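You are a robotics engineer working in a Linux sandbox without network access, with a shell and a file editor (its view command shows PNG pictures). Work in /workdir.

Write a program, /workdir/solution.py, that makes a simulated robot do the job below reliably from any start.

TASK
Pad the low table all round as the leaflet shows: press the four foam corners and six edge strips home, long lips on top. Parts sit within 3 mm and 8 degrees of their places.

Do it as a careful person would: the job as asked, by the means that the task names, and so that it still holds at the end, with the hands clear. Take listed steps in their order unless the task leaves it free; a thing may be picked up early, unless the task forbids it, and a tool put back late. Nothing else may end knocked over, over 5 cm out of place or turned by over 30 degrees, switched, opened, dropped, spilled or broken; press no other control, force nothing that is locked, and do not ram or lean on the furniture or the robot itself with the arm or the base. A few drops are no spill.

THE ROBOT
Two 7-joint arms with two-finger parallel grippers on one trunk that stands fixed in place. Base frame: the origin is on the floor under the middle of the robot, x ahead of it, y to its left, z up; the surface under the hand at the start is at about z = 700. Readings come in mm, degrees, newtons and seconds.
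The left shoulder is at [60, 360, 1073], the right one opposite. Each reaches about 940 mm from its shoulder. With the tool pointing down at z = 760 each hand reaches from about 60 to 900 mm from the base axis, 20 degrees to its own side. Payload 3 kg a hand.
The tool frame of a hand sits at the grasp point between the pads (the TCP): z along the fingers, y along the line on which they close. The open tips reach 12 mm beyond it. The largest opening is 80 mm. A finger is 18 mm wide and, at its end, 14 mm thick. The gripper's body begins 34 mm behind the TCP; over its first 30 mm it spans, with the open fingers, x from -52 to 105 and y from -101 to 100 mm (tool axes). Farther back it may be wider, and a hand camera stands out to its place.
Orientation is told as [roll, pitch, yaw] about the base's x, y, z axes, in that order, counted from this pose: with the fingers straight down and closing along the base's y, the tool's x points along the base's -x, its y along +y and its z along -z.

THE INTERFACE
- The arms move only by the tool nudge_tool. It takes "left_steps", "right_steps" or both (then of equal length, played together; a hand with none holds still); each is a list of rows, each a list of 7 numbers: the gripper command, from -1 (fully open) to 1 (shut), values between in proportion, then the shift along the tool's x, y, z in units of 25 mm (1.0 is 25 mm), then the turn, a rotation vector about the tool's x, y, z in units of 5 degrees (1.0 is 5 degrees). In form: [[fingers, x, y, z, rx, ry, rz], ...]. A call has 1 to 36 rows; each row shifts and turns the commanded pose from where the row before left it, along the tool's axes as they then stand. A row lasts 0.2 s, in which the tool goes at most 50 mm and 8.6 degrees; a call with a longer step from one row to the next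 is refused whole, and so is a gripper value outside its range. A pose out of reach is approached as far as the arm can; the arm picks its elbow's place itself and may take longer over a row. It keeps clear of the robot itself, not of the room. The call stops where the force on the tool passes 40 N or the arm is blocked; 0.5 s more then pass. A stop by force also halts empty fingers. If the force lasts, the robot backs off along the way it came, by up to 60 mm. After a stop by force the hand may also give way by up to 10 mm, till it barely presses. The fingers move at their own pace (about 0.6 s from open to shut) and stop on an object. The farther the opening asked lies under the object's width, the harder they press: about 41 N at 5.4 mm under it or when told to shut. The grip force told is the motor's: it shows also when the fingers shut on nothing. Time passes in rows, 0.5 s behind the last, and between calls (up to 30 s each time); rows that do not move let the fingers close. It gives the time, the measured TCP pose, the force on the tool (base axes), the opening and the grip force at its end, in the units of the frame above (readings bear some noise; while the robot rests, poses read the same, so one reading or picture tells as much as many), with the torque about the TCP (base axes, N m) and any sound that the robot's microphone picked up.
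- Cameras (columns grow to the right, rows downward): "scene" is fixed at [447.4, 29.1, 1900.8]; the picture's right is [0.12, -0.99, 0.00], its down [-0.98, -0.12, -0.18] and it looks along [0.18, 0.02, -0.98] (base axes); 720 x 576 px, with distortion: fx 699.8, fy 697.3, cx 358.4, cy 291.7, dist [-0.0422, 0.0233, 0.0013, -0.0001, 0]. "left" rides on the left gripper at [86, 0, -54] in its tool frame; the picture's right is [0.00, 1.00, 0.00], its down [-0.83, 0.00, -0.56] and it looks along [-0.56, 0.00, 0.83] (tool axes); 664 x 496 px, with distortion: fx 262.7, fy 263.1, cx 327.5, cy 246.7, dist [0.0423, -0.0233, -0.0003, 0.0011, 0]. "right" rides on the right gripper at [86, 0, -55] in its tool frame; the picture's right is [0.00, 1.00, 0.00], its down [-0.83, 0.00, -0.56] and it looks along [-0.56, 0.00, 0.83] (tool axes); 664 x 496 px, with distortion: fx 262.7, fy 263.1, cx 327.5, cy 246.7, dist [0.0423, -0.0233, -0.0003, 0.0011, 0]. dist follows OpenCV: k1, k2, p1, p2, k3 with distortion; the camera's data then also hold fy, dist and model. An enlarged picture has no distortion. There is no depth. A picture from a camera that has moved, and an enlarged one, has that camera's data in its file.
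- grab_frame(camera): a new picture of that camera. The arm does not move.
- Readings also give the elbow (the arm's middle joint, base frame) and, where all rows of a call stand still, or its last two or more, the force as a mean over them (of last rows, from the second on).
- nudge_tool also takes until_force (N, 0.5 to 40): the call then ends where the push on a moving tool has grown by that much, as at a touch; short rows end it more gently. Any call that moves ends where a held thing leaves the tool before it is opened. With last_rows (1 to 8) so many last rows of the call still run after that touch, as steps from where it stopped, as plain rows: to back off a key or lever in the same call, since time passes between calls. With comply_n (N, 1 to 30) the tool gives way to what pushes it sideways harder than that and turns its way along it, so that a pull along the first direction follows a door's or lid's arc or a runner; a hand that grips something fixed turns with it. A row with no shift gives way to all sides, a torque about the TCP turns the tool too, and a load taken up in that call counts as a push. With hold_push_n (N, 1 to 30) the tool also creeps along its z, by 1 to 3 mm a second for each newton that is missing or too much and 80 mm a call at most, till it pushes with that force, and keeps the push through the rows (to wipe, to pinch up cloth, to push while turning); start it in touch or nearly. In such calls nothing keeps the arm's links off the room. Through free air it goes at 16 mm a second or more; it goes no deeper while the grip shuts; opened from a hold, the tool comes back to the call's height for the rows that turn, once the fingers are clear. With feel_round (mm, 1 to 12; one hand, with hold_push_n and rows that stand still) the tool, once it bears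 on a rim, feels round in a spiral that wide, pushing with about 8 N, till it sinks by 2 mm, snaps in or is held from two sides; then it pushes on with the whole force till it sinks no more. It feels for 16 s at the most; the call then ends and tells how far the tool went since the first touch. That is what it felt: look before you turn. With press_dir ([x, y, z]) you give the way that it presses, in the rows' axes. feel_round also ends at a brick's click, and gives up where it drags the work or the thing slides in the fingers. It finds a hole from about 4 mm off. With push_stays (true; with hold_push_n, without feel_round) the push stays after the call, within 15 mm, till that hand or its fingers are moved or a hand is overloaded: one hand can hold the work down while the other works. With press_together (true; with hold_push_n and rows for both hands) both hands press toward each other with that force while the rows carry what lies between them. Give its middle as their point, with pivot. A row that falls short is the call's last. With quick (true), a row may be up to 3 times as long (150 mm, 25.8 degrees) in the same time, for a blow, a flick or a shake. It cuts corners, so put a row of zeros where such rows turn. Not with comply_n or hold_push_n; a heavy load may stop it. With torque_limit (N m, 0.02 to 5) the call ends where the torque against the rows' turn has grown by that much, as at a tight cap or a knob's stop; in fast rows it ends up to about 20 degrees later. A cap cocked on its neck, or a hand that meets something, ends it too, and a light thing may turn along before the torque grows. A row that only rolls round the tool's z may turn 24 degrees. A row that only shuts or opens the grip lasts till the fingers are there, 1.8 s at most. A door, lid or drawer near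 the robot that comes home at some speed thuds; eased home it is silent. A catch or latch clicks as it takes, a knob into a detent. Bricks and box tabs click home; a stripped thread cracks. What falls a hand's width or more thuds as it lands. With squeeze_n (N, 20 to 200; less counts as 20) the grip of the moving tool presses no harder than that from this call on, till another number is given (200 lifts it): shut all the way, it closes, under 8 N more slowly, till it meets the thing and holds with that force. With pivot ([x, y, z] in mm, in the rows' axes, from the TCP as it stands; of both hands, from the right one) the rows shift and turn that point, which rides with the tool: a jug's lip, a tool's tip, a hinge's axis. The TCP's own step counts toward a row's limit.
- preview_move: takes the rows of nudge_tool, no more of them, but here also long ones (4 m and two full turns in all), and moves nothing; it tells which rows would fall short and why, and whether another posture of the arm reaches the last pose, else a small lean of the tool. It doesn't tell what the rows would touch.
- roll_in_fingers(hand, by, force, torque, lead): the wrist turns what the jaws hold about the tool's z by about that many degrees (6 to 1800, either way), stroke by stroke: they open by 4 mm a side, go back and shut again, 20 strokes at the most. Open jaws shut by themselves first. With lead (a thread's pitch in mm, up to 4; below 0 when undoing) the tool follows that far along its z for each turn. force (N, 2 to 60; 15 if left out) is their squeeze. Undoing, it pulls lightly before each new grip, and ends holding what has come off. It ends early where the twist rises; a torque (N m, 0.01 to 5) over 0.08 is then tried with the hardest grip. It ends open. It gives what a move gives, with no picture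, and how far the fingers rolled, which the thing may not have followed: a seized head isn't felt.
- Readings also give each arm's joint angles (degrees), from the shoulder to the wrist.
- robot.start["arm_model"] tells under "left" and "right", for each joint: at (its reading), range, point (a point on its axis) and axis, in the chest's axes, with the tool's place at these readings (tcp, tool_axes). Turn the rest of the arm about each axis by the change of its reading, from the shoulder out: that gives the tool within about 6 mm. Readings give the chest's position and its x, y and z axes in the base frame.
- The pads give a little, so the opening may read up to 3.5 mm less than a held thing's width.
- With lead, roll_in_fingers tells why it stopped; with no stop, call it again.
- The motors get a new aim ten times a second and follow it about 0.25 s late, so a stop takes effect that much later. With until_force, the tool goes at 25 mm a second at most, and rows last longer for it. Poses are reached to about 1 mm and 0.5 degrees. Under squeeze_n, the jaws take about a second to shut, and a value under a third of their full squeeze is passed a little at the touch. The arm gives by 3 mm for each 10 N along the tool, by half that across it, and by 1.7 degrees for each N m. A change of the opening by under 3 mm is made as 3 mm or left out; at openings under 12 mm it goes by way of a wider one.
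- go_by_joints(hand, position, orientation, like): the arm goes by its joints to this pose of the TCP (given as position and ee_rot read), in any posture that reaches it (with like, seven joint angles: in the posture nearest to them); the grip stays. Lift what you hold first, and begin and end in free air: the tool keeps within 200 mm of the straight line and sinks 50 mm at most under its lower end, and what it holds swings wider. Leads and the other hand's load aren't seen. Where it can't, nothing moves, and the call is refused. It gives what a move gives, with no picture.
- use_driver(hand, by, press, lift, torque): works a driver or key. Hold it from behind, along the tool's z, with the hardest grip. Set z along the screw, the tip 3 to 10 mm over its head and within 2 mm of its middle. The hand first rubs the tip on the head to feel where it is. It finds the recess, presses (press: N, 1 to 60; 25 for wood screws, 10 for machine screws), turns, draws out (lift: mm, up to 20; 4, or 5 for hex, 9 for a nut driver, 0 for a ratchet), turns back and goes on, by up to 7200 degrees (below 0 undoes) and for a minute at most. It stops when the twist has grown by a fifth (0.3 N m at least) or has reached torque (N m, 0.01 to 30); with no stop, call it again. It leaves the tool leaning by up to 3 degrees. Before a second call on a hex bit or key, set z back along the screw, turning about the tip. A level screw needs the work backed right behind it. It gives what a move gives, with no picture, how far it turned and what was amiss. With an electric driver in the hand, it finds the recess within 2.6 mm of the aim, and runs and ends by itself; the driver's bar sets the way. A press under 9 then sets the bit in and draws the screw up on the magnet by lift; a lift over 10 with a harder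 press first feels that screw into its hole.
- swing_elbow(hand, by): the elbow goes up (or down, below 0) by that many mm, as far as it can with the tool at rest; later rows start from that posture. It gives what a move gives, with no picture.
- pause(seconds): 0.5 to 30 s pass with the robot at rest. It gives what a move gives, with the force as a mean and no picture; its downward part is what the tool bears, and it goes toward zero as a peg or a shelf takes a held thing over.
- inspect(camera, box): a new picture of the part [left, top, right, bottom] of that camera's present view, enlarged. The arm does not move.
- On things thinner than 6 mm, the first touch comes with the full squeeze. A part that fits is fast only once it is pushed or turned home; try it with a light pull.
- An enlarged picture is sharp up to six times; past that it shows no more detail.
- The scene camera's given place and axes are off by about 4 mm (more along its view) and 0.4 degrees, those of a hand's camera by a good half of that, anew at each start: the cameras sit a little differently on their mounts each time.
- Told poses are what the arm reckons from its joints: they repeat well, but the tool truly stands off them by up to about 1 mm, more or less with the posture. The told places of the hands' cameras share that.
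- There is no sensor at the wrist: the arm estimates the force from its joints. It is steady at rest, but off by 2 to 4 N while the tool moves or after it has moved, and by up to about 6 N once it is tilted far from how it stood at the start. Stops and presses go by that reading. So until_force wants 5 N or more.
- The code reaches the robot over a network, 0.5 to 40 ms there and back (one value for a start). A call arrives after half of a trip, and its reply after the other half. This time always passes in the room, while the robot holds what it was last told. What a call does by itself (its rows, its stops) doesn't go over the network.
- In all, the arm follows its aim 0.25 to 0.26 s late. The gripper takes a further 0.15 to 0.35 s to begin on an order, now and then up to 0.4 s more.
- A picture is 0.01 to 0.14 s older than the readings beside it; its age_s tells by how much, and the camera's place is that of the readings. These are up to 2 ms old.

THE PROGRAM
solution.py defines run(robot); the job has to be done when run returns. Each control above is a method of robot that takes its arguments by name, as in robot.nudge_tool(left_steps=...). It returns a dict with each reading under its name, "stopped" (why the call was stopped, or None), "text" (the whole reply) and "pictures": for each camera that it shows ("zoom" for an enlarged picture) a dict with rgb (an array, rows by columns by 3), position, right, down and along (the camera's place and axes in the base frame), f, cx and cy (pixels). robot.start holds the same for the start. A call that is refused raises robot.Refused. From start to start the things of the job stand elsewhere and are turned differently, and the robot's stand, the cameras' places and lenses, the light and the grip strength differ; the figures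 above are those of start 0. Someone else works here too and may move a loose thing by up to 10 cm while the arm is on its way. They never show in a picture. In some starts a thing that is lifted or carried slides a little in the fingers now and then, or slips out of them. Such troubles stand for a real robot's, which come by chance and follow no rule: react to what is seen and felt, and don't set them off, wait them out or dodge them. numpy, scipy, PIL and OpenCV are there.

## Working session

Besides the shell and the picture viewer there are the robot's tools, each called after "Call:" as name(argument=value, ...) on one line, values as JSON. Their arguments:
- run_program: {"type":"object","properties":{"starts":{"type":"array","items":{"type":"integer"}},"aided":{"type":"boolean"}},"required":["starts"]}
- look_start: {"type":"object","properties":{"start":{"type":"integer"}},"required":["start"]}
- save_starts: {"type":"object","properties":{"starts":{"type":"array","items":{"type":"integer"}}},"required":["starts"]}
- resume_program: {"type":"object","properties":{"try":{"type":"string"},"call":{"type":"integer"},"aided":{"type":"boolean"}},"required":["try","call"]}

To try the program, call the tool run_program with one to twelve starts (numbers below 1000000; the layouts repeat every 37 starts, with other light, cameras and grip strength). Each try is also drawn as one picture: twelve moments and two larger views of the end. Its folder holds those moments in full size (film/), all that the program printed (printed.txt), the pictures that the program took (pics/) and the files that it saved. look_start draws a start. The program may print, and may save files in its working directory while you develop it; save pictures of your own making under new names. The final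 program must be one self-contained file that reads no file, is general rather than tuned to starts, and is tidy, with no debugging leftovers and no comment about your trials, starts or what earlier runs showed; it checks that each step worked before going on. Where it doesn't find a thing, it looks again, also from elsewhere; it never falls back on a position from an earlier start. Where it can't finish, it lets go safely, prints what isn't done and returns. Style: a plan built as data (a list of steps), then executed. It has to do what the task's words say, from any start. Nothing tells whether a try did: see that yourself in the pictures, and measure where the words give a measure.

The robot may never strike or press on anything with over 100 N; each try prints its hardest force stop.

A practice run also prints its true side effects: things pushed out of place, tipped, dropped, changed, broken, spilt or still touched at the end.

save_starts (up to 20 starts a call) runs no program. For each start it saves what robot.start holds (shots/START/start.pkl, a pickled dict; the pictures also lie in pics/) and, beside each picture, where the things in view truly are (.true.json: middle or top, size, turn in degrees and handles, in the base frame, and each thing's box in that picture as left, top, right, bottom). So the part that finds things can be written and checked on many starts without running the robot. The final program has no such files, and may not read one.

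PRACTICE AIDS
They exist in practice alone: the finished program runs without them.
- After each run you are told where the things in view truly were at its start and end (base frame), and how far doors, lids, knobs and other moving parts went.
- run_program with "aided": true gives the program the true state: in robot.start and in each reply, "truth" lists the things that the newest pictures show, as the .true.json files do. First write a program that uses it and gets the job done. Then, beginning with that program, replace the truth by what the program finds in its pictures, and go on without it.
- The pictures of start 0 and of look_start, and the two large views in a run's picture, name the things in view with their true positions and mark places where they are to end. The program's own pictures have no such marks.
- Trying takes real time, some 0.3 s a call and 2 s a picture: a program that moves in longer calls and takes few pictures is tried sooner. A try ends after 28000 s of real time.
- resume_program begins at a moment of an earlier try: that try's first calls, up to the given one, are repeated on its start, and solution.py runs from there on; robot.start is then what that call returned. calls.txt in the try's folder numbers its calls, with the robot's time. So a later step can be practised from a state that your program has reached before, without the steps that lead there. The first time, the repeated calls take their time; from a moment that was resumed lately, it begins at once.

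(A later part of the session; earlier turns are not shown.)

```bash
cd /workdir && sed -n 312,340p src/j_job.py; cat src/g_grips.py
```

```text
        self.travel(taker, guard.place @ grip.pose @ shift(z=-STAND_OFF))
        views = [self.room.look(taker)]
        self.move(taker, guard.place @ grip.pose @ shift(z=-50), step=12)
        if not self.room.refit(guard, views + [self.room.look(taker)], (3, 3, 3, 4, 4, 4), (20, 10, 5, 3, 2)):
            raise Trouble(f"the {guard.kind} is not seen in the fingers")
        in_hand = self.close_on(taker, guard, grip, guard.place @ grip.pose @ shift(z=-35))
        giver.open_to(guard.grip.opening)
        guard.carrier, guard.pose, guard.grip = taker, in_hand, grip
        taker.squeeze_to(taker.asked)
        self.move(giver, giver.pose @ shift(z=-STAND_OFF), step=10)
        self.park(giver)
        self.check_grip(guard, self.room.look(taker))

    def feel_grip(self, guard):
        if guard.carrier.lost_hold():
            raise Trouble(f"the {guard.kind} is not in the fingers")

    def check_grip(self, guard, view):
        self.feel_grip(guard)
        self.room.refit(guard, [view], (3, 3, 3, 6, 6, 6), (20, 10, 5, 3, 2))

    def let_go(self, guard, carrier, pose, wider=0):
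        hand = guard.carrier
        hand.open_to(guard.grip.opening + wider)
        guard.carrier, guard.pose = carrier, pose
        clear = hand.pose @ shift(z=-20)
        self.move(hand, clear, raised(clear, HOVER - 20), step=10)

    def set_down(self, guard):


# ---------------------------------------------------------------- grips and seats

BEST_LEAN = {"strip": 21, "corner": 10}
SQUEEZE = {"strip": 19.0, "corner": 27.0}  # how far the fingers squash the foam
WIDEST_GAP = {"strip": 5.0, "corner": 7.5}  # with the fingers higher over the table's top, their hold is too shallow
ROLLS = {"strip": (0, 64, -86, -118, -170), "corner": (0, 180)}  # the ways in which a guard can lie, upright first


@dataclass(eq=False)
class Grip:
    pose: np.ndarray  # of the tool, in the guard's frame
    width: float
    opening: float
    cost: float

    def resembles(self, other):
        return gap(self.pose, other.pose)[0] < 25 and abs(self.pose[:3, 1] @ other.pose[:3, 1]) > 0.8


def leg_frame(leg):
    """The frame of a corner's leg, with x towards its end."""
    return shift(CORNER_TIP) @ turn("z", 45 * leg) @ shift(y=-20 * leg)


def grip_along_x(kind, frame, lean, rake, flip, tip, play=14):
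    """A grip from above in this frame of the guard; the hand leans against x and is raked sideways.

    The finger on the x side ends at the height tip, or higher where the fingers would come too near the ground.
    """
    across, _, backward = turn("y", -lean)[:3, :3].T
    points = apply(inverse(frame), SOLIDS[kind].points)
    back, front = (points @ across).min(), (points @ across).max()
    tool = turn("y", -lean) @ turn("x", -rake * flip) @ turn("z", 90 * flip) @ FINGERS_DOWN
    tool = shift(*across * (back + front) / 2) @ tool
    opening = min(80.0, front - back + play)
    shut, opened = (apply(tool, finger_shell(width)) for width in (front - back - 6.5, opening))
    rise = max(tip - shut[shut @ across > (back + front) / 2, 2].min(), points[:, 2].min() + 3 - opened[:, 2].min())
    return frame @ shift(*backward * rise / backward[2]) @ tool, front - back, opening


def grips_on(kind):
    """Grips in which a guard can be pushed home: the finger on the open side stays over the table's top.

    A strip is taken across, a corner between the end of one leg and the back of the other.
    The hand leans outwards, so that the pads face each other through the foam.
    """
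    if kind == "strip":
        options = itertools.product((15, 20), (-15, 0, 15, 30), (1, -1), [0])
    else:
        options = itertools.product((9, 12), (-10, 0, 15, 30), (1, -1), (1, -1))
    for lean, rake, flip, leg in options:
        frame, tip, poorly_seen = (leg_frame(leg), 8.3, flip != leg) if leg else (shift(), 7.0, 0.5 * (rake > 0))
        cost = (rake / 30) ** 2 + ((lean - BEST_LEAN[kind]) / 7) ** 2 + poorly_seen
        yield Grip(*grip_along_x(kind, frame, lean, rake, flip, tip), cost)


def holds_on(kind):
    """Grips that only serve to lift a guard which has tipped over, lies in a tight place or far away."""
    if kind == "strip":
        frames = [shift(y=along) @ turn("y", -roll) for roll in ROLLS[kind] for along in (0, -48, 48)]
    else:
        frames = [leg_frame(leg) @ turn("x", roll) for roll in ROLLS[kind] for leg in (1, -1)]
    for frame in frames:
        upright = frame[2, 2] > 0.9
        leans = (-14, 0, 14, 22, 25) if upright and kind == "strip" else (-14, 0, 14)
        for lean, rake, flip in itertools.product(leans, (-15, 0, 15, 30, 45), (1, -1)):
            tip, play = -5.0 if upright else -12.0, 8 if lean > 20 else 14
            yield Grip(*grip_along_x(kind, frame, lean, rake, flip, tip, play), (rake / 40) ** 2 + (lean / 20) ** 2)


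GRIPS = {kind: list(grips_on(kind)) for kind in ROLLS}
HOLDS = {kind: list(holds_on(kind)) for kind in ROLLS}


def finger_gap(guard):
    """How far the fingers that hold a guard stay over the table's top when the guard is at its seat."""
    points = apply(inverse(guard.pose), finger_shell(guard.grip.width))
    if guard.kind == "strip":
        over_top = points[:, 0] > SLOT_END
    else:
        over_top = points[:, 0] - np.abs(points[:, 1]) > CORNER_TIP + 15
    return points[over_top, 2].min(initial=FOAM) - TOP_SIZE[2] / 2


def slid(guard):
    """Whether a guard has sunk or tipped in the fingers so far that it should be taken anew."""
    step = untwist(guard.grip.pose @ guard.pose)
    return step[2] < -6 or np.degrees(np.linalg.norm(step[3:5])) > 10 or not -2.5 < finger_gap(guard) < WIDEST_GAP[guard.kind]


@dataclass(eq=False)
class Block:
    pose: np.ndarray  # of the tool, in the table's frame
    outward: np.ndarray
    opening: float
    cost: float

    def at(self, table, out=0.0, up=0.0):
        return table.pose @ shift(*out * self.outward + up * UP) @ self.pose


@dataclass(eq=False)
class Seat:
    name: str
    kind: str
    pose: np.ndarray  # of the guard, in the table's frame
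    neighbour: int = 0  # on which side along the guard's y it has its only neighbour, if it has just one
    earlier: list = None
    blocks: list = None
    tried: list = field(default_factory=list)  # the hands and grips with which guards have been brought to it

    def at(self, table, out=0.0, up=0.0):
        return table.pose @ self.pose @ shift(-out, 0, up)


def table_with(table, seats):
    """The table and its legs, with guards on these seats."""
    return [table, Thing("legs", shift(), table), *(Thing(seat.kind, seat.pose, table) for seat in seats)]


def blocks_behind(kind, place, things):
    """Ways to set the fingers just behind the edge, or astride the corner, at a guard's place on the table."""
    if kind == "corner":
        options = itertools.product([30], [0], range(-24, 37, 12), [0], (0, 180))
    else:
        options = [*itertools.product([50], (0, -35, 35), (-20, -5, 10, 25), [0], (0, 180)),
                   *itertools.product([0], [0], [10], range(-30, 31, 15), (90, -90))]
    blocks = []
    for opening, aside, lean, rake, yaw in options:
        finger = [(x, opening / 2 + y, z) for x in (-9, 9) for z in range(-20, 13) for y in (0, max(14, 9.2 - 0.8 * z))]
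        fingers = np.array([finger, np.multiply(finger, (1, -1, 1))])
        pose = place @ shift(-60, aside, -1) @ turn("y", -lean) @ turn("x", rake) @ turn("z", yaw) @ FINGERS_DOWN
        for _ in range(8):
            room = room_for(apply(pose, fingers), things) - 1.2
            pose = shift(*room.min() * place[:3, 0]) @ pose
        if room.max() < 1 or not opening:
            cost = (lean / 30) ** 2 + (rake / 35) ** 2 + (aside / 45) ** 2 + 0.4 * (not opening)
            blocks.append(Block(pose, -place[:3, 0], opening, cost))
    return blocks


def leaflet():
    """The seats in the leaflet's order."""
    x, y = TOP_SIZE[:2] / 2 - 6.0
    inset = -CORNER_TIP / np.sqrt(2) - FOAM / 2
    ends = (("one", 1), ("the other", -1))

    def corners(title, side):
        return [Seat(f"{name} corner of the {title} long side", "corner",
                     shift(end * (x - inset), side * (y - inset)) @ turn("z", heading((-end, -side))))
                for name, end in ends]

    def long_strips(title, side):
        return [Seat(f"{name} strip of the {title} long side", "strip",
                     shift(end * (STRIP_LENGTH / 2 + 0.4), side * y) @ turn("z", -90 * side), side * (end > 0))
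                for name, end in ends]

    short_strips = [Seat(f"the strip of {name} short side", "strip", shift(end * x) @ turn("z", 90 + 90 * end))
                    for name, end in ends]
    seats = (corners("first", -1) + long_strips("first", -1) + corners("second", 1) + short_strips
             + long_strips("second", 1))
    for number, seat in enumerate(seats):
        seat.earlier = seats[:number]
        across = turn("z", 180) @ seat.pose
        if seat.kind == "strip":
            across = seat.pose @ shift(-2 * seat.pose[:3, 3] @ seat.pose[:3, 0]) @ turn("z", 180)
        seat.blocks = blocks_behind(seat.kind, across, table_with(Thing("table", shift()), seat.earlier))
    return seats
```

```bash
cd /workdir && cat src/c_body.py src/d_things.py
```

```text
# ---------------------------------------------------------------- moving

class Trouble(Exception):
    """A step has not gone as planned."""


def between(a, b, share):
    """The pose that lies this share of the straight way from a to b."""
    return a @ twist(share * untwist(inverse(a) @ b))


def divide(poses, step, degrees):
    """The way through the poses, after the first one, cut into short pieces."""
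    way = []
    for a, b in zip(poses, poses[1:]):
        length, angle = gap(a, b)
        count = int(max(1, np.ceil(length / step), np.ceil(angle / degrees)))
        way += [between(a, b, (k + 1) / count) for k in range(count)]
    return way


def raised(pose, by):
    return shift(z=by) @ pose


class Body:
    """The robot's controls and its newest readings."""

    def __init__(self, robot):
        self.robot = robot
        self.reading = robot.start
        self.sounds = []
        self.last_stop = None
        self.hands = [Hand(self, "left"), Hand(self, "right")]

    def call(self, control, **arguments):
        try:
            self.reading = {**self.reading, **getattr(self.robot, control)(**arguments)}
        except self.robot.Refused as refusal:
            raise Trouble(f"{control} was refused: {refusal}") from refusal
        self.sounds += [line for line in self.reading["text"].splitlines() if line.startswith("heard")]
        self.last_stop = self.reading["stopped"] or self.last_stop
        return self.reading

    def play(self, ways, **options):
        """Takes the hands along equally long ways; tells whether they got to the end."""
        rows = {f"{hand.name}_steps": hand.rows(way) for hand, way in ways.items()}
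        for first in range(0, max(map(len, rows.values())), 36):
            piece = {name: steps[first:first + 36] for name, steps in rows.items()}
            if self.call("nudge_tool", **piece, **options)["stopped"]:
                return False
        return True

    def wait(self, seconds):
        self.call("pause", seconds=seconds)

    def other(self, hand):
        return self.hands[hand is self.hands[0]]


class Hand:
    def __init__(self, body, name):
        self.body, self.name = body, name
        self.arm = Arm(body.reading, name)
        self.asked = float(np.clip(self.opening, 0, 80))
        self.squeezing = False

    def read(self, what):
        return np.array(self.body.reading[f"{self.name}_{what}"], float)

    @property
    def pose(self):
        pose = shift(*self.read("position"))
        pose[:3, :3] = Rotation.from_euler("xyz", self.read("ee_rot"), degrees=True).as_matrix()
        return pose @ FINGERS_DOWN

    @property
    def joints(self):
        return np.radians(self.read("joint angles"))

    @property
    def force(self):
        return self.read("ft_force")

    @property
    def opening(self):
        return float(self.read("opening"))

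    def rows(self, way):
        steps = [untwist(inverse(a) @ b) for a, b in zip([self.pose] + way, way)]
        return [[1 - self.asked / 40, *map(float, s[:3] / 25), *map(float, np.degrees(s[3:]) / 5)] for s in steps]

    def lost_hold(self):
        """Whether squeezing fingers feel nothing; squashed foam lets the force flicker, so it is read more than once."""
        for _ in range(3):
            if not self.squeezing or self.read("gripper_force") > 0.9:
                return False
            self.body.wait(0.5)
        return True

    def follow(self, way, **options):
        """Goes along the way, and on after a stop for a load that has only stirred in the fingers."""
        for _ in range(5):
            if self.body.play({self: way}, **options):
                return True
            if "left the tool" not in self.body.last_stop or self.lost_hold():
                break
            reached = int(np.argmin([sum(gap(self.pose, pose)) for pose in way]))
            way = divide([self.pose, way[reached]], 20, 6) + way[reached + 1:]
        return False

    def go(self, *poses, step=30, **options):
        return self.follow(divide([self.pose, *poses], step, 8), **options)

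    def settle(self, pose, **options):
        """Takes out the last millimetre that the arm's joints leave."""
        for _ in range(4):
            length, angle = gap(self.pose, pose)
            if length < 0.4 and angle < 0.4 or not self.go(between(self.pose, pose, 0.8), **options):
                break

    def give_way(self, free):
        """Yields until the force is about that of the free hand, so that nothing jumps when it is let go."""
        for _ in range(7):
            if np.linalg.norm(self.force - free) < 4.5:
                break
            self.go(shift(*0.25 * (self.force - free)) @ self.pose, step=2)

    def go_by_joints(self, pose, joints):
        angles = Rotation.from_matrix((pose @ inverse(FINGERS_DOWN))[:3, :3]).as_euler("xyz", degrees=True)
        return not self.body.call("go_by_joints", hand=self.name, position=pose[:3, 3].tolist(),
                                  orientation=angles.tolist(), like=np.degrees(joints).tolist())["stopped"]

    def open_to(self, width):
        self.asked, self.squeezing = float(np.clip(width, 0, 80)), False
        self.body.play({self: [self.pose]}, squeeze_n=20)

    def squeeze_to(self, width):
        """Shuts the fingers and waits until the foam has given way."""
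        self.open_to(width)
        self.squeezing = True
        for _ in range(6):
            before = self.opening
            self.body.wait(0.5)
            if abs(self.opening - before) < 0.3 and self.opening < width + 4:
                break


# ---------------------------------------------------------------- the things of the job

class Solid:
    """A union of convex pieces, each given by its corners."""

    def __init__(self, *pieces):
        hulls = [ConvexHull(piece) for piece in pieces]
        planes = [np.unique(hull.equations.round(4), axis=0) for hull in hulls]
        self.planes = np.array([np.resize(each, (max(map(len, planes)), 4)) for each in planes], np.float32)
        self.points = np.vstack([hull.points[hull.vertices] for hull in hulls])
        self.low, self.high = self.points.min(axis=0), self.points.max(axis=0)
        edges = [(hull.points[np.delete(hull.simplices[a], k)], hull.equations[[a, b]])
                 for hull in hulls for (a, k), b in np.ndenumerate(hull.neighbors)
                 if a < b and hull.equations[a, :3] @ hull.equations[b, :3] < 0.99999]
        self.edges, self.sides = map(np.array, zip(*edges))

    def hit(self, eye, rays):
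        """How far along each ray the solid begins, and its normal there."""
        depth, normals = np.full(len(rays), np.inf), np.zeros((len(rays), 3))
        with np.errstate(divide="ignore", invalid="ignore"):
            ends = np.stack([(self.low - eye) / rays, (self.high - eye) / rays])
            near = np.flatnonzero(np.maximum(ends.min(axis=0).max(axis=1), 0) < ends.max(axis=0).min(axis=1))
            slopes = np.tensordot(rays[near].astype(np.float32), self.planes[..., :3], (1, 2))
            crossings = -(self.planes @ np.append(eye, 1).astype(np.float32)) / slopes
        entries = np.where(slopes < 0, crossings, -np.inf)
        inside = entries.max(axis=2)
        inside[(inside > np.where(slopes > 0, crossings, np.inf).min(axis=2)) | (inside < 0)] = np.inf
        piece, each = inside.argmin(axis=1), np.arange(len(near))
        depth[near] = inside[each, piece]
        normals[near] = self.planes[piece, entries[each, piece].argmax(axis=1), :3]
        return depth, normals

    def distance(self, points):
        """About how far each point lies outside."""
        far = np.linalg.norm(np.maximum(np.maximum(self.low - points, points - self.high), 0), axis=-1)
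        near = far < 15
        inside = np.tensordot(points[near], self.planes[..., :3], (1, 2)) + self.planes[..., 3]
        far[near] = np.maximum(inside.max(axis=2).min(axis=1), np.where(far[near] > 0, far[near], -np.inf))
        return far

    def outline(self, eye):
        """The edges on the pieces' outlines as seen from the eye, and the way out of the piece at each."""
        facing = self.sides @ np.append(eye, 1) > 0
        chosen = facing[:, 0] != facing[:, 1]
        return self.edges[chosen], self.sides[chosen, :, :3].sum(axis=1)


# The section of the foam as three convex pieces; the first number grows towards the mouth.
SECTION = [[(-16.5, 5.9), (-14.3, 9.9), (-12.0, 12.8), (-9.8, 14.5), (-7.0, 15.9), (-3.7, 16.8), (0.3, 17.2),
            (4.2, 17.0), (8.5, 16.4), (12.4, 15.1), (16.5, 12.3), (17.2, 10.2), (15.9, 8.1), (13.8, 6.5), (8.6, 5.9)],
           [(-16.5, 5.9), (-17.2, 0.0), (-16.7, -5.9), (-6.5, -5.9), (-6.5, 5.9)],
           [(-16.7, -5.9), (-16.0, -9.6), (-14.2, -13.5), (-12.5, -16.1), (-10.4, -17.2), (2.1, -17.2), (3.6, -16.1),
            (5.0, -14.1), (5.7, -11.1), (5.0, -8.8), (3.3, -7.0), (1.0, -5.9)]]
FOAM, SLOT_END = 34.4, -6.5
STRIP_LENGTH, LEG_LENGTH = 139.0, 66.0
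CORNER_TIP = -37.7
TOP_SIZE, TOP_ROUNDING = np.array([391.0, 250.5, 11.6]), 13.0
TABLE_HEIGHT = 146.0


def corner_piece(section, leg):
    """One convex piece of one leg, from its end face round to the mitre."""
    bend, points = 10.9, []
    for u, z in section:
        inset = u + FOAM / 2
        points.append((LEG_LENGTH, inset, z))
        if inset >= bend:
            points.append((inset, inset, z))
        else:
            points += [(bend - (bend - inset) * np.sin(a), bend - (bend - inset) * np.cos(a), z)
                       for a in np.radians([0, 22.5, 45])]
    return apply(shift(CORNER_TIP) @ turn("z", 45), np.array(points) * (1, -1, 1)) * (1, leg, 1)


def table_top():
    arc = np.radians(np.linspace(0, 90, 5))
    quarter = TOP_SIZE[:2] / 2 - TOP_ROUNDING + TOP_ROUNDING * np.c_[np.cos(arc), np.sin(arc)]
    quarter = np.c_[quarter, np.full(5, TOP_SIZE[2] / 2)]
    return Solid(np.vstack([quarter * signs for signs in itertools.product((1, -1), repeat=3)]))


SOLIDS = {"strip": Solid(*[[(u, y * STRIP_LENGTH / 2, z) for u, z in piece for y in (1, -1)] for piece in SECTION]),
          "corner": Solid(*[corner_piece(piece, leg) for piece in SECTION for leg in (1, -1)]),
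          "table": table_top(),
          "legs": Solid(box_points((-150, -85, TOP_SIZE[2] / 2 - TABLE_HEIGHT), (150, 85, 0), 300)),
          "leaflet": Solid([(x, y, z) for x, z in ((0, 0), (300, 0), (170, 260)) for y in (-220, 220)]),
          "floor": Solid(box_points((300, -2000, -100), (2000, 2000, 0), 4000))}


@dataclass(eq=False)
class Thing:
    """Something with a pose, which counts from what carries it: a hand, the table or the room."""
    kind: str
    pose: np.ndarray
    carrier: object = None
    grip: object = None
    missed: list = field(default_factory=list)  # the grips that did not get round it where it lies

    @property
    def colour(self):
        return {"table": "yellow", "strip": "pink", "corner": "pink"}.get(self.kind)

    @property
    def solid(self):
        return SOLIDS[self.kind]

    @property
    def upright(self):
        return self.place[2, 2] > 0.9

    @property
    def place(self):
        return self.pose if self.carrier is None else self.carrier.pose @ self.pose
```

```bash
cd /workdir && cat src/h_choices.py src/f_routes.py src/i_room.py
```

```text
# ---------------------------------------------------------------- choosing

OUTSIDE = {"strip": 40.0, "corner": 34.0}  # how far from its seat a guard comes down to the table's height
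HOVER = 80.0
STAND_OFF = 110.0  # how far from a guard the hand waits that is to take it over
OUT_OF_QUESTION = 1e3
RELAY = 4.0  # what it costs to stand a guard on the table's top on the way and take it anew
NEAREST_FOOT = 365.0  # no foot of the table is set down nearer to the robot, where the bench ends


def ease(hand, poses, things, opening=None):
    """Postures for these tool poses, and how awkward or tight each is."""
    poses = np.asarray(poses).reshape(-1, 4, 4)
    joints, cost = np.zeros((len(poses), 7)), np.full(len(poses), np.inf)
    near = np.linalg.norm(apply_each(poses, (0, 0, -207)) - hand.arm.points[0], axis=1) < 830
    if near.any():
        joints[near], cost[near] = hand.arm.reach(poses[near])
    near = np.isfinite(cost)
    if near.any():
        room = room_for_arm(hand.arm, poses[near], joints[near], things)
        if opening is not None:
            room = np.minimum(room, 10 + room_for(spread_over(poses[near], finger_shell(opening)), things))
        cost[near] += np.where(room < 5, np.inf, (np.maximum(16 - room, 0) / 10) ** 2)
    return joints, cost


def backdrop_poses(hand, table):
    """Tool poses in which the hand's camera sees the open fingers against the table's top, the easiest first."""
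    options = list(itertools.product((-60, 0, 60), (-30, 0, 30), range(-90, 91, 15), (28, 12)))
    poses = np.array([shift(*apply(table.pose, (x, y, 0))) @ turn("z", yaw) @ turn("y", pitch) @ FINGERS_DOWN
                      @ shift(68, 0, -43) for x, y, yaw, pitch in options])
    rims = [(0, y, z) for y in (-70, 70) for z in (-22, 14)]
    eyes, rims = np.split(spread_over(inverse(table.pose) @ poses, [(86, 0, -54), *rims]), [1], axis=1)
    behind = eyes + (rims - eyes) * eyes[..., 2:] / (eyes - rims)[..., 2:]
    beyond = np.maximum(np.abs(behind[..., :2]) - TOP_SIZE[:2] / 2, 0).sum(axis=(1, 2))
    cost = ease(hand, poses, [table], 80)[1] + (beyond / 40) ** 2
    cost += [(np.hypot(x, y) / 300) ** 2 + (yaw / 300) ** 2 for x, y, yaw, _ in options]
    return [poses[k] for k in np.argsort(cost) if np.isfinite(cost[k])]


def rate_blocks(hand, blocks, postures, table, things):
    """For each posture of the other arm, how hard it is for this hand to take up each of the blocks."""
    poses = [block.at(table, *stop) for stop in ((0, 0), (8, HOVER)) for block in blocks]
    joints, cost = ease(hand, poses, things)
    usable = np.tile(np.isfinite(cost).reshape(2, -1).all(axis=0), 2)
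    room = np.zeros((len(postures), len(cost)))
    if usable.any():
        room[:, usable] = room_between(hand.body.other(hand).arm, postures, hand.arm, joints[usable])
    cost = cost + np.where(room < 14, np.inf, (np.maximum(65 - room, 0) / 28) ** 2)
    return cost.reshape(len(postures), 2, -1).max(axis=1) + [block.cost for block in blocks]


def rate_seat(hand, seat, table, others, blocked=True):
    """For each grip, how hard it is to bring a guard to this seat while the other hand backs the table up."""
    stops = [seat.at(table, *stop) for stop in ((0, 0), (OUTSIDE[seat.kind], 0), (OUTSIDE[seat.kind], HOVER))]
    poses = [stop @ grip.pose for stop in stops for grip in GRIPS[seat.kind]]
    things = table_with(table, seat.earlier) + others
    joints, cost = ease(hand, poses, things)
    cost = cost.reshape(len(stops), -1).max(axis=0) + [0.6 * seat.tried.count((hand, grip)) for grip in GRIPS[seat.kind]]
    usable = np.flatnonzero(np.isfinite(cost))
    if blocked and len(usable):
        postures = joints.reshape(len(stops), -1, 7)[::2, usable].reshape(-1, 7)
        blocks = rate_blocks(hand.body.other(hand), seat.blocks, postures, table, things).reshape(2, len(usable), -1)
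        cost[usable] += blocks.max(axis=0).min(axis=1) / 2
    return cost


def rate_pick(hand, guard, things, grips=None):
    """For each grip, how hard it is to take this guard from where it lies."""
    grips = grips or GRIPS[guard.kind]
    things = [thing for thing in things if thing is not guard]
    lifted = spread_over([raised(guard.pose, height) for height in range(50, 160, 10)], guard.solid.points)
    tools = guard.pose @ np.array([grip.pose for grip in grips])
    usable = (tools[:, 2, 2] < -0.65) & (room_for(lifted, things).min() > 6)
    misses = np.array([sum(grip.resembles(missed) for missed in guard.missed) for grip in grips])
    usable &= misses < 2
    cost = np.where(usable, [grip.cost for grip in grips] + 2 * misses, np.inf)
    if usable.any():
        poses = [raised(tool, height) for tool in tools[usable] for height in (0, 45, 90, 135)]
        opening = np.median([grip.opening for grip, use in zip(grips, usable) if use])
        cost[usable] += ease(hand, poses, things + [floor_under(guard)], opening)[1].reshape(-1, 4).max(axis=1)
    return cost


def spots_on(table, kind):
    """Poses in which a guard stands upright on the table's top; a strip lies along the slope, where it cannot roll."""
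    yaws = (90, -90, 60, -60, 120, -120) if kind == "strip" else range(0, 360, 45)
    return [table.pose @ shift(x, 0, (TOP_SIZE[2] + FOAM) / 2) @ turn("z", yaw) for x in (0, -75, 75) for yaw in yaws]


def rate_spots(hand, spots, kind, tool, things):
    """How hard it is to set a guard down at each spot, with the tool at this pose on it."""
    taken = room_for(spread_over(spots, SOLIDS[kind].points), [thing for thing in things if thing.colour == "pink"]) < 25
    poses = [raised(spot @ tool, height) for spot in spots for height in (0, 60)]
    return ease(hand, poses, things)[1].reshape(-1, 2).max(axis=1) + np.where(taken, np.inf, 0)


def rate_onward(hands, spots, seat, table, others, things):
    """For each spot, how hard it is to take a guard from there to the seat."""
    at_seat = {hand: rate_seat(hand, seat, table, others) for hand in hands}
    at_seat = {hand: cost for hand, cost in at_seat.items() if np.isfinite(cost).any()}
    return np.array([min([(cost + rate_pick(hand, Thing(seat.kind, spot), things)).min() for hand, cost in at_seat.items()]
                         + [OUT_OF_QUESTION]) for spot in spots])


def plan_handover(giver, hold, kind, table, things):
    """How the other hand can take a guard from the giver: the cost, the guard's pose over the table and the grip."""
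    taker, opening = giver.body.other(giver), hold.opening
    shape = Solid(*HAND_PIECES, *finger_pieces(opening), *finger_pieces(hold.width - SQUEEZE[kind]))
    options = []
    for grip in GRIPS[kind] + [each for each in HOLDS[kind] if each.pose[2, 2] < -0.8]:
        approach = [inverse(hold.pose) @ grip.pose @ shift(z=-back) for back in (0, 20, 45)]
        room = shape.distance(spread_over(approach, np.vstack([HAND_SHELL, finger_shell(grip.opening)]))).min()
        if room > 5:
            apart = (grip.pose - hold.pose)[:3, 2] * giver.arm.side
            across = twist(np.r_[0, 0, 0, Rotation.align_vectors([(0, 1, 0)], [apart])[0].as_rotvec()])
            options += [(grip.cost / 2 + (max(15 - room, 0) / 8) ** 2,
                         shift(540, 0, table.pose[2, 3] + 190) @ turn("z", yaw) @ turn("y", pitch) @ across, grip)
                        for yaw in (0, -25, 25) for pitch in range(0, 360, 30)]
    if not options:
        return np.inf, None, None
    cost, meetings, grips = map(np.array, zip(*options))
    tools = meetings @ np.array([grip.pose for grip in grips])
    giving, giver_cost = ease(giver, meetings @ hold.pose, things)
    waiting, taker_cost = ease(taker, tools @ shift(z=-STAND_OFF), things)
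    cost = cost + giver_cost + np.maximum(taker_cost, ease(taker, tools, things)[1])
    for k in np.argsort(cost):
        if np.isinf(cost[k]) or room_between(giver.arm, giving[k], taker.arm, waiting[k])[0, 0] > 15:
            return cost[k], meetings[k], grips[k]
    return np.inf, None, None


def best_hold(hands, guard, table, things):
    """The hand and the hold with which a guard can best be lifted and then stood on the table, or None."""
    holds, others = HOLDS[guard.kind], [thing for thing in things if thing is not guard]
    options = [(cost, hand, hold) for hand in hands
               for cost, hold in zip(rate_pick(hand, guard, things, holds), holds) if np.isfinite(cost)]
    best = np.inf, None
    for cost, hand, hold in sorted(options, key=lambda each: each[0]):
        if cost > best[0] - 1.5:
            break
        onward = rate_spots(hand, spots_on(table, guard.kind), guard.kind, hold.pose, others).min()
        if np.isinf(onward):
            onward = plan_handover(hand, hold, guard.kind, table, others)[0]
        best = min(best, (cost + onward, (hand, hold)), key=lambda each: each[0])
    return best[1]


def floor_under(guard):
    return Thing("floor", shift(z=apply(guard.pose, guard.solid.points)[:, 2].min()))


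def share_out(hands, seats, guards, table, others, picks):
    """Gives each seat a guard, a hand and a grip so that all go as easily as may be, above all the first.

    picks(seat, hand, guard) rates the grips on a guard.  Returns for each seat the cost, the hand, the guard,
    the grip and whether the guard has to be set down on the way.
    """
    options = {}
    nothing = (OUT_OF_QUESTION, None, None, None, False)
    for seat in seats:
        direct = {hand: rate_seat(hand, seat, table, others) for hand in hands}
        relayed = RELAY + min(cost.min() for cost in direct.values())
        for hand, guard in itertools.product(hands, guards):
            if guard.kind == seat.kind:
                cost = np.minimum(direct[hand], relayed) + picks(seat, hand, guard)
                best = cost.argmin()
                if cost[best] < options.get((seat, guard), nothing)[0]:
                    options[seat, guard] = cost[best], hand, guard, GRIPS[guard.kind][best], direct[hand][best] > relayed
    costs = np.reshape([options.get((seat, guard), nothing)[0] for seat in seats for guard in guards], (len(seats), -1))
    costs[0] -= OUT_OF_QUESTION * (costs[0] < OUT_OF_QUESTION)
    given = dict(zip(*linear_sum_assignment(costs)))
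    return [options.get((seat, guards[given[k]]), nothing) if k in given else nothing for k, seat in enumerate(seats)]


def bearing_poses(table, filled, quarter):
    """Poses of two hands on opposite sides in which the table's top rests between their slanted fingers."""
    fingers = np.array([(0, -42, 0), (0, 42, 0)])
    for half_turn in (0, 180):
        side = turn("z", 90 * quarter + half_turn) @ shift(TOP_SIZE[quarter % 2] / 2)
        padded = room_for(apply(side, fingers)[:, None], [Thing(seat.kind, seat.pose) for seat in filled]) < 8
        rims = fingers + np.where(padded[:, None], (8.5, 0, -9.6), (-3.5, 0, -TOP_SIZE[2] / 2))
        rim = twist(np.r_[rims.mean(axis=0), np.cross((0, 1, 0), unit(rims[1] - rims[0]))])
        yield table @ side @ rim @ turn("y", 25) @ turn("z", 180) @ FINGERS_DOWN @ shift(9, 0, 2)


def outward(bearing):
    """The level way from the table towards a hand that bears it."""
    return unit(-bearing[:3, 2] * (1, 1, 0))


def backed_off(bearing, by):
    return shift(*by * outward(bearing)) @ bearing


def best_bearing(hands, table, goal, filled, things):
    """How hard it is to carry the table to the goal, and the hands' poses for lifting it."""
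    best = np.inf, None
    for quarter in range(4):
        if (table @ turn("z", 90 * quarter))[1, 0] > 0.4:
            poses = list(bearing_poses(table, filled, quarter))
            ends = [[pose, goal @ inverse(table) @ pose] for pose in poses]
            cost = sum(ease(hand, both, things)[1].max() for hand, both in zip(hands, ends))
            best = min(best, (cost, poses), key=lambda each: each[0])
    return best


def moved(pose, by, yaw):
    return shift(*(pose[:3, 3] + by)) @ turn("z", yaw) @ shift(*-pose[:3, 3]) @ pose


def out_of_place(pose, home):
    return np.linalg.norm((pose - home)[:2, 3]) > 42 or abs(wrap(heading(pose[:, 0]) - heading(home[:, 0]))) > 26


def rate_all_picks(hands, guard, things):
    """rate_pick for both hands; where no grip fits but a hold does, every grip is to be had at a price."""
    costs = {(hand, guard): rate_pick(hand, guard, things) for hand in hands}
    if np.isinf(list(costs.values())).all():
        price = RELAY + min(rate_pick(hand, guard, things, HOLDS[guard.kind]).min() for hand in hands)
        costs = {pair: np.full(len(cost), price) for pair, cost in costs.items()}
    return costs


def best_work_place(hands, seats, guards, table, fixtures, asides):
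    """The pose nearest to the table's own in which these seats and the guards are within easy reach."""
    def bother(move):
        length, yaw = np.hypot(*move[:2]), move[2]
        return 0.3 * any(move) + 0.4 * (length > 45) + (length / 250) ** 2 + (yaw / 70) ** 2

    moves = itertools.product((0, -35, -65, -95, -125, -155, 45), {0, *asides}, (0, 12, -12, 23, -23))
    best = np.inf, table.pose
    for move in sorted(moves, key=bother):
        if bother(move) >= best[0]:
            break
        there = Thing("table", moved(table.pose, (*move[:2], 0), move[2]))
        things = table_with(there, seats[-1].earlier) + fixtures
        total = bother(move)
        if any(move):
            crowded = any(room_for(spread_over(guard.pose, guard.solid.points), things)[0] < 25 for guard in guards)
            if crowded or apply(there.pose, SOLIDS["legs"].points)[:, 0].min() < NEAREST_FOOT:
                continue
            total += best_bearing(hands, table.pose, there.pose, [], fixtures)[0] / 4
        far = max((seat for seat in seats if seat.kind == "strip"), key=lambda seat: seat.at(there)[0, 3])
        if total + min(rate_seat(hand, far, there, fixtures, blocked=False).min() for hand in hands) - 0.9 >= best[0]:
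            continue
        picks = {pair: cost for guard in guards for pair, cost in rate_all_picks(hands, guard, things).items()}
        costs = [cost for cost, *_ in share_out(hands, seats, guards, there, fixtures, lambda _, *pair: picks[pair])]
        total += np.linalg.norm(np.clip(np.subtract(costs, 1.0), 0, 20))
        best = min(best, (total, there.pose), key=lambda each: each[0])
    return best[1]


# ---------------------------------------------------------------- keeping clear

def spread_over(poses, points):
    """The points of a frame at each of its poses."""
    poses = np.asarray(poses).reshape(-1, 4, 4)
    return np.einsum("nij,pj->npi", poses[:, :3, :3], points) + poses[:, None, :3, 3]


def apply_each(poses, point):
    return spread_over(poses, [point])[:, 0]


def room_for(points, things, radii=0.0):
    """For each row of points, the least distance to any of the things."""
    room = np.full(len(points), 1e3)
    for thing in things:
        room = np.minimum(room, (thing.solid.distance(apply(inverse(thing.place), points)) - radii).min(axis=1))
    return room


def room_for_arm(arm, poses, joints, things):
    """The least distance of the gripper's body and of the arm's links from the things."""
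    links = arm.beads[:, 3] > 45
    return np.minimum(room_for(spread_over(poses, HAND_SHELL), things),
                      room_for(arm.spheres(joints)[:, links], things, arm.beads[links, 3]))


def room_between(arm, joints, other, other_joints):
    """The least distance between two arms, for each pair of their postures."""
    theirs = other.spheres(other_joints)
    radii = arm.beads[:, 3, None] + np.tile(other.beads[:, 3], len(theirs))
    return np.array([(cdist(mine, theirs.reshape(-1, 3)) - radii).min(axis=0).reshape(len(theirs), -1).min(axis=1)
                     for mine in arm.spheres(joints)])


def swing(start, goal, long_way):
    """Poses from start to goal, turning about the upright either way round."""
    first, last = heading(start[:3, 1]), heading(goal[:3, 1])
    yaw = wrap(last - first)
    yaw -= 360 * np.sign(yaw) * long_way
    unturned = shift(*goal[:3, 3]) @ turn("z", -yaw) @ shift(*-goal[:3, 3]) @ goal
    length, angle = gap(start, unturned)
    count = int(np.ceil(max(length / 40, (abs(yaw) + angle) / 8, 1)))
    way = [between(start, unturned, (k + 1) / count) for k in range(count)]
    for k, pose in enumerate(way):
        pose[:3, :3] = turn("z", yaw * (k + 1) / count)[:3, :3] @ pose[:3, :3]
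    return way


def follow(arm, way, joints):
    """The postures along a way, or None where the arm cannot follow it."""
    postures = []
    for pose in way:
        joints, there = arm.solve(pose, joints, rounds=6, elbow_up=0)
        if not there[0] or arm.slack(joints)[0] < 3:
            return None
        postures.append(joints[0])
    return np.array(postures)


def routes(arm, start, goal, cruise):
    """Ways up from the start, across and down to the goal, the plainest first."""
    side = arm.points[0] * (1, 0.9, 1) + (430, 0, 0)
    for extra, detour in ((0, False), (-40, False), (90, False), (0, True), (200, False), (120, True)):
        up, over = (raised(pose, max(cruise + extra - pose[2, 3], 0)) for pose in (start, goal))
        for long_way in (False, True):
            across = swing(up, over, long_way)
            if detour:
                middle = across[len(across) // 2]
                middle = shift(*(side - middle[:3, 3]) * (1, 1, 0)) @ middle
                across = swing(up, middle, False) + swing(middle, over, False)
            yield divide([start, up], 35, 8) + across + divide([over, goal], 35, 8)


def plan_route(hand, goal, cruise, things):
    """A way to the goal that keeps the arm and its load off the things and the other arm, or None."""
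    other = hand.body.other(hand)
    held = [thing for thing in things if thing.carrier is hand]
    others = [thing for thing in things if thing.carrier is not hand]
    load = np.vstack([finger_shell(hand.asked)] + [apply(thing.pose, thing.solid.points) for thing in held])
    for way in routes(hand.arm, hand.pose, goal, cruise):
        poses = [hand.pose] + way
        joints = follow(hand.arm, poses, hand.joints)
        if joints is not None:
            rooms = (room_between(hand.arm, joints, other.arm, other.joints)[:, 0],
                     room_for_arm(hand.arm, poses, joints, others), room_for(spread_over(poses, load), others))
            if all(room.min() > min(20, room[0] - 4, room[-1] - 4) for room in rooms) and rooms[0][-1] > 8:
                return way
    return None


# ---------------------------------------------------------------- what the robot knows of the room

BENCH = 700.0
WANTED = {"strip": 6, "corner": 4}


class Room:
    def __init__(self, body):
        self.body = body
        self.cameras = {hand: Camera() for hand in body.hands}
        self.table = None
        self.guards = []
        self.fixtures = []

    @property
    def things(self):
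        return [self.table, Thing("legs", shift(), self.table), *self.fixtures, *self.guards] if self.table else []

    def carried_by(self, carrier):
        return [guard for guard in self.guards if guard.carrier is carrier]

    def missing(self, kind):
        return WANTED[kind] - sum(guard.kind == kind for guard in self.guards)

    def on_top(self, pose):
        x, y, z = apply(inverse(self.table.pose), pose[:3, 3])
        return abs(x) < TOP_SIZE[0] / 2 and abs(y) < TOP_SIZE[1] / 2 and z > 0

    def look(self, hand):
        picture = self.body.call("grab_frame", camera=hand.name)["pictures"][hand.name]
        return View(picture, self.cameras[hand], self.body.hands, hand)

    def refit(self, thing, views, doubt, reaches=(12, 6, 3, 2), focus=None):
        """Corrects the thing's pose by the pictures; leaves it and tells so if they do not show it there."""
        before = thing.pose
        share, count = fit({thing: doubt}, views, self.things, reaches, focus)
        if share < 0.5 or count < 20:
            thing.pose = before
            return False
        return True

    def find_table(self, views):
        known = self.table is not None
        self.table = self.table or Thing("table", shift(z=BENCH + TABLE_HEIGHT))
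        if known and self.refit(self.table, views, (10, 10, 5, 3, 3, 5), (20, 10, 5, 3, 2)):
            return True
        before = self.table.pose
        chart = from_above(views, "yellow", before[2, 3], [])
        for pose in itertools.islice(matches(chart, self.table.solid, before[2, 3]), 3):
            self.table.pose = pose @ turn("z", 180 * (pose[:3, 0] @ before[:3, 0] < 0))
            if self.refit(self.table, views, (30, 30, 20, 8, 8, 8), (25, 12, 6, 3, 2)):
                return True
        self.table.pose = before
        self.table = self.table if known else None
        return False

    def find_guards(self, views):
        """Looks for the missing guards round the table's feet and on its top."""
        top = self.table.pose[2, 3] + TOP_SIZE[2] / 2
        for ground, kind in itertools.product((top - TABLE_HEIGHT + 4, top), WANTED):
            if self.missing(kind):
                chart = from_above(views, "pink", ground + FOAM / 2, self.things)
                for pose in matches(chart, SOLIDS[kind], ground + FOAM / 2):
                    if self.missing(kind) and (ground < top or self.on_top(pose)):
                        found = self.identify(kind, pose, views)
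                        self.guards += [guard for _, guard in sorted(found, key=lambda each: -each[0] - 0.25 * each[1].upright)[:1]]

    def identify(self, kind, pose, views, instead_of=None):
        """Tries each way of lying at this place; returns the guards that fit and how well, the best first."""
        others = [thing for thing in self.things if thing is not instead_of]
        level = shift(*pose[:3, 3]) @ turn("z", heading(pose[:, 1]) - 90)
        found = []
        for roll, yaw in itertools.product(ROLLS[kind], (0, 180)):
            guard = Thing(kind, level @ turn("z", yaw) @ turn("y", roll))
            share, count = fit({guard: (12, 12, 12, 4, 4, 12)}, views, others + [guard], (8, 4, 2))
            alone = room_for(spread_over(guard.pose, 0.7 * guard.solid.points), [each for each in others if each in self.guards])[0] > 0
            if share > 0.62 and count >= 25 and alone:
                found.append((share, guard))
        return sorted(found, key=lambda each: -each[0])

    def turn_strips_alike(self):
        """From afar a strip hardly shows where it is open; until a closer look it counts as lying like most."""
        strips = [guard for guard in self.guards if guard.kind == "strip"]
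        mouths = sum(strip.pose[:3, 0] for strip in strips)
        for strip in strips:
            strip.pose = strip.pose @ turn("z", 180 * (strip.pose[:3, 0] @ mouths < 0))

    def keep_off_leaflet(self):
        """The leaflet leans back from just behind the guards, between their two groups."""
        x, y, z = np.array([guard.pose[:3, 3] for guard in self.guards]).T
        self.fixtures = [Thing("leaflet", shift(x.max() + 80, (y.min() + y.max()) / 2, np.median(z) - FOAM / 2))]
```

View /workdir/start0/pics/000_scene.png

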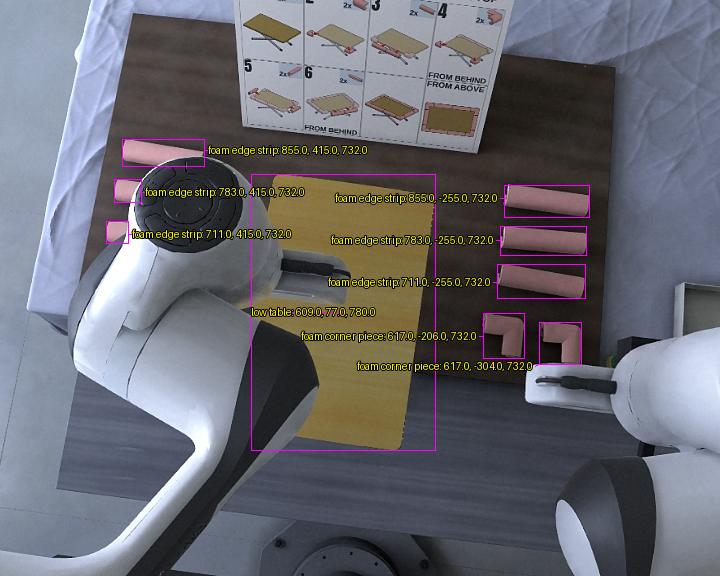

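```bash
cd /workdir && cat br.sh; cat t56.py; ls runs/042_start12 runs/044_start8; W=170 ./br.sh runs/041_start10 | tail -90
```

```text
#!/bin/bash
# brief log of a run: br.sh dir
grep -v " fit \| park \|rest_on_top\| both \|TROUBLE in [^p]\|heard: snap" $1/log.txt | sed 's/  */ /g;s/the commanded pose.*\(\[[^]]*\] \[[^]]*\] \[[^]]*\]\)$/\1/;s/the force on the tool changed by as much as was asked/touch/;s/ of the / /' | cut -c1-${W:-230}
import re,glob,sys,numpy as np
# in-hand change across the unsquash
rows={'corner':[],'strip':[]}
for d in sorted(sum([glob.glob(f'runs/{a}_start*') for a in sys.argv[1:]],[])):
    prev=None
    for l in open(d+'/log.txt'):
        m=re.search(r'#(\d+) fit (\w+) (left|right) (\w+) .*moved \[(.*?)\] err \[(.*?)\] dyaw (\S+) tilt ([\d.]+)/(\d+) open ([\d.]+) ([\d.]+)N gap (\S+)',l)
        if m:
            cur=(float(m.group(10)),int(m.group(9)),float(m.group(12)),float(m.group(6).split()[2]))
            if prev and cur[0]-prev[0]>5: rows[m.group(2)].append((cur[1]-prev[1],(cur[2]+cur[3])-(prev[2]+prev[3]),prev[2]+prev[3]))
            prev=cur
        if 'pad ' in l or 'choose' in l: prev=None
for k,r in rows.items():
    r=np.array(r); print(k,len(r),'dtilt pct',np.percentile(r[:,0],[0,5,25,50,75,95,100]),'dgap',np.percentile(r[:,1],[0,5,25,50,75,95,100]).round(1),'gap before',np.percentile(r[:,2],[0,5,50,95,100]).round(1))
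runs/042_start12:
calls.txt
film
film.png
log.txt
pics
printed.txt
rec.pkl
solution.py

runs/044_start8:
calls.txt
film
film.png
log.txt
pics
printed.txt
rec.pkl
solution.py
#282 t=382 pad the other strip first long side
 #282 choose right [ 836.3 -154.8 735.1] grip 10 
 #285 examine True err [ 0.7 -0.4 1.6] dyaw 0.2 tilt 0.4/90 0.97 0.86 0.8 0.86 0.77 0.8 0.71 0.7 0.81 0.79
 #300 close_on short [-0.1 -0. 0.2] [-0.9 1.7 -0.5]
 #306 take_places block 2 err [ 2.8 -1.5 1. ] dyaw -0.6 tilt 3.0/3
#306 t=417 set_down 
 #311 stopped in row 10 (right hand): touch; [] [-0.5, 0.7, -0.8] [-0.9, 0.4, 1.4]
 #314 choose right [448.4 156.9 867.4] grip 11 
 #319 examine True err [ 0.2 -1.4 0.4] dyaw -0.5 tilt 3.1/90 0.98 0.82 0.91 0.91 0.79 0.78 0.48 0.62 0.89 0.85
 #335 close_on short [ 0. -0. -0.1] [ 0. 0.8 -0.6]
 #339 by joints [-13.9 -5.2 -1.7 123.3 -0.4 61.8 -80.2] 476.3
 #343 take_places block 2 err [-1.1 -0.4 2.2] dyaw -0.2 tilt 3.3/3
 #381 push_home True past 1.33 F 2.1 [-0.1 2.1 0.7] hold [-2.5 1.3 1.3] curve -10:6 -9:4 -6:3 -5:5 -3:6 -3:5 -1:5 -0:7 1:8 1:-1
 #381 push_on aside 0.0
#387 t=523 pad one corner second long side
 #387 choose left [670.7 456. 729.3] grip 4 
 #390 examine True err [-0.3 1.2 0.7] dyaw -0.6 tilt 0.4/90 0.96 0.05 0.06 0.68
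 #404 close_on short [ 0. 0. -0.] [-2.7 1.5 -0.3]
 #410 take_places block 4 err [-0.2 0.6 -0. ] dyaw -0.2 tilt 3.1/3
 #445 push_home True past -0.22 F 2.02 [-2.7 -0.5 3.1] hold [-1.3 0.6 -0.2] curve -10:3 -9:4 -8:3 -6:3 -5:3 -3:4 -2:5 -2:8 -0:6 -0:5 -0:1
 #445 push_on aside 0.0
#451 t=589 pad the other corner second long side
 #451 choose left [669.2 551.8 728.5] grip 13 
 #454 examine True err [1.5 0.4 1. ] dyaw -0.2 tilt 1.4/90 0.96 0.04 0.07 0.66
 #467 close_on short [0. 0. 0.1] [-2.4 0.8 0.2]
 #473 take_places block 4 err [ 3.6 -1.7 2. ] dyaw -0.4 tilt 3.4/3
 #501 stopped in row 10 (left hand): touch; [] [-0.4, 0.7, 4.4] [-0.5, 0.2, -0.3]
 #511 push_home True past 1.28 F 0.38 [-0.9 -1.5 1.6] hold [-0.3 0.4 -0.5] curve -10:-1 -10:1 -9:2 -7:2 -5:2 -4:2 -2:2 -2:2 -0:5 2:6 1:-2
 #511 push_on aside 0.0
#517 t=668 pad the strip of one short side
 #517 choose left [766.2 518.7 726. ] grip 10 
 #522 examine True err [-1.5 -0.1 1.5] dyaw -0.3 tilt 1.0/90 1.0 0.76 0.76 0.7 0.81 0.8 0.75 0.76 0.84 0.8
 #538 close_on short [ 0.2 0. -0.6] [-1.6 -0.1 1.5]
 #544 take_places block 7 err [1.8 0.8 2.8] dyaw 0.4 tilt 3.4/3
 #581 push_home True past -0.32 F -0.53 [0.3 0.1 3.7] hold [-5.9 0.8 -2.5] curve -10:3 -9:3 -8:3 -7:3 -5:3 -4:1 -2:3 -1:5 -0:5 -0:2
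 #581 push_on aside 0.0
#587 t=756 pad the strip other short side
 #587 choose left [838.4 517.4 728.3] grip 15 
 #590 examine True err [-1.8 -0.9 2.4] dyaw -0.3 tilt 0.6/90 0.99 0.82 0.78 0.81 0.81 0.84 0.8 0.77 0.82 0.83
 #604 close_on short [-0.1 -0.1 0.2] [-0.8 0.6 0.2]
 #610 take_places block 16 err [ 2.4 -0.4 2.2] dyaw 0.3 tilt 3.1/3
 #661 push_home True past 8.75 F -5.24 [-5.5 1.3 2.7] hold [6.9 0. 1.3] curve -10:6 -9:5 -7:5 -6:5 -5:5 -3:6 -2:7 -1:8 0:8 2:11/-0.5 3:10/-0.6 3:12/-0.4 5:15/-0.4 5:18/-0
 #661 push_on aside 0.0
#667 t=844 pad one strip second long side
 #667 choose right [ 901.6 -153.6 736.7] grip 96 RELAY
 #672 examine True err [1. 1.5 2.1] dyaw -0.1 tilt 0.7/90 1.0 0.96 1.0 0.82 0.97 0.93 0.9 0.87 0.95 0.9
 #684 close_on short [-0. -0. 0.1] [-0.9 2.1 -0.9]
#686 t=881 set_down 
 #688 by joints [-14.8 -5.3 -0.8 123.4 -0.2 61.7 -80.4] 887.2
 #689 stopped in row 8 (right hand): the held thing left the tool; ['heard: thud'] [-1.4, -0.8, 0.5] [-1.3, 1.6, -0.6]
 TROUBLE in pad stopped in row 8 (right hand): the held thing left the tool; the commanded pose is now the measured one
#692 t=892 recover
#696 t=897 search
#700 t=905 pad one strip second long side
 #700 choose left [909.2 516.7 730.5] grip 99 RELAY
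 #705 examine True err [-2.4 0. 0.9] dyaw -0.6 tilt 0.9/90 0.9 0.82 0.8 0.83 0.77 0.76 0.76 0.75 0.82 0.74
 #719 close_on short [ 0. 0. -0.1] [-0.9 0. -0.4]
#721 t=945 set_down 
 #725 stopped in row 9 (left hand): touch; [] [-1.4, -0.2, 0.0] [-0.4, 0.7, 0.5]
 #728 choose left [604.5 166.7 877.7] grip 10 
 TROUBLE in pad the strip is not where it was
#733 t=972 recover
#733 t=972 search
#749 t=1001 pad one strip second long side
 #749 choose right [ 834.5 -109.3 733.2] grip 127 RELAY
 #752 examine False err [ 2.4 -1.2 -1.1] dyaw -0.2 tilt 118.0/152 0.61 0.73 0.74 0.78 0.74 0.74 0.84 0.98 0.84 0.77
 #752 choose right [ 836.8 -111.1 734.7] grip 398 RELAY
 #755 examine True err [ 2.8 -1.3 -1. ] dyaw -0.0 tilt 117.8/152 0.75 0.71 0.85 0.72 0.78 0.75 0.99 0.83 0.78 0.83
 #770 close_on short [-0. -0. 0.] [-1.4 1.2 0.3]
#772 t=1035 set_down 
#772 t=1035 hand_over 
 #789 close_on short [0. 0. 0.] [-3. 1.7 -0.3]
 TROUBLE in pad there is no room to set the strip down
#800 t=1082 recover
#800 t=1082 set_down 
#800 t=1082 hand_over 
 #813 close_on short [-0. 0.1 -0.2] [-2.4 0.3 -0.3]
#819 t=1112 recover
#819 t=1112 set_down 
#819 t=1112 hand_over 
#826 t=1120 recover
#826 t=1120 set_down 
#826 t=1120 hand_over 
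#833 t=1130 recover
#833 t=1130 set_down 
#833 t=1130 hand_over 
#840 t=1141 set_down 
#840 t=1141 hand_over 
 #850 stopped in row 22 (right hand): touch; [] [-1.8, -0.9, -0.7] [-0.6, 0.7, 0.5]
#852 t=1166 withdraw
```

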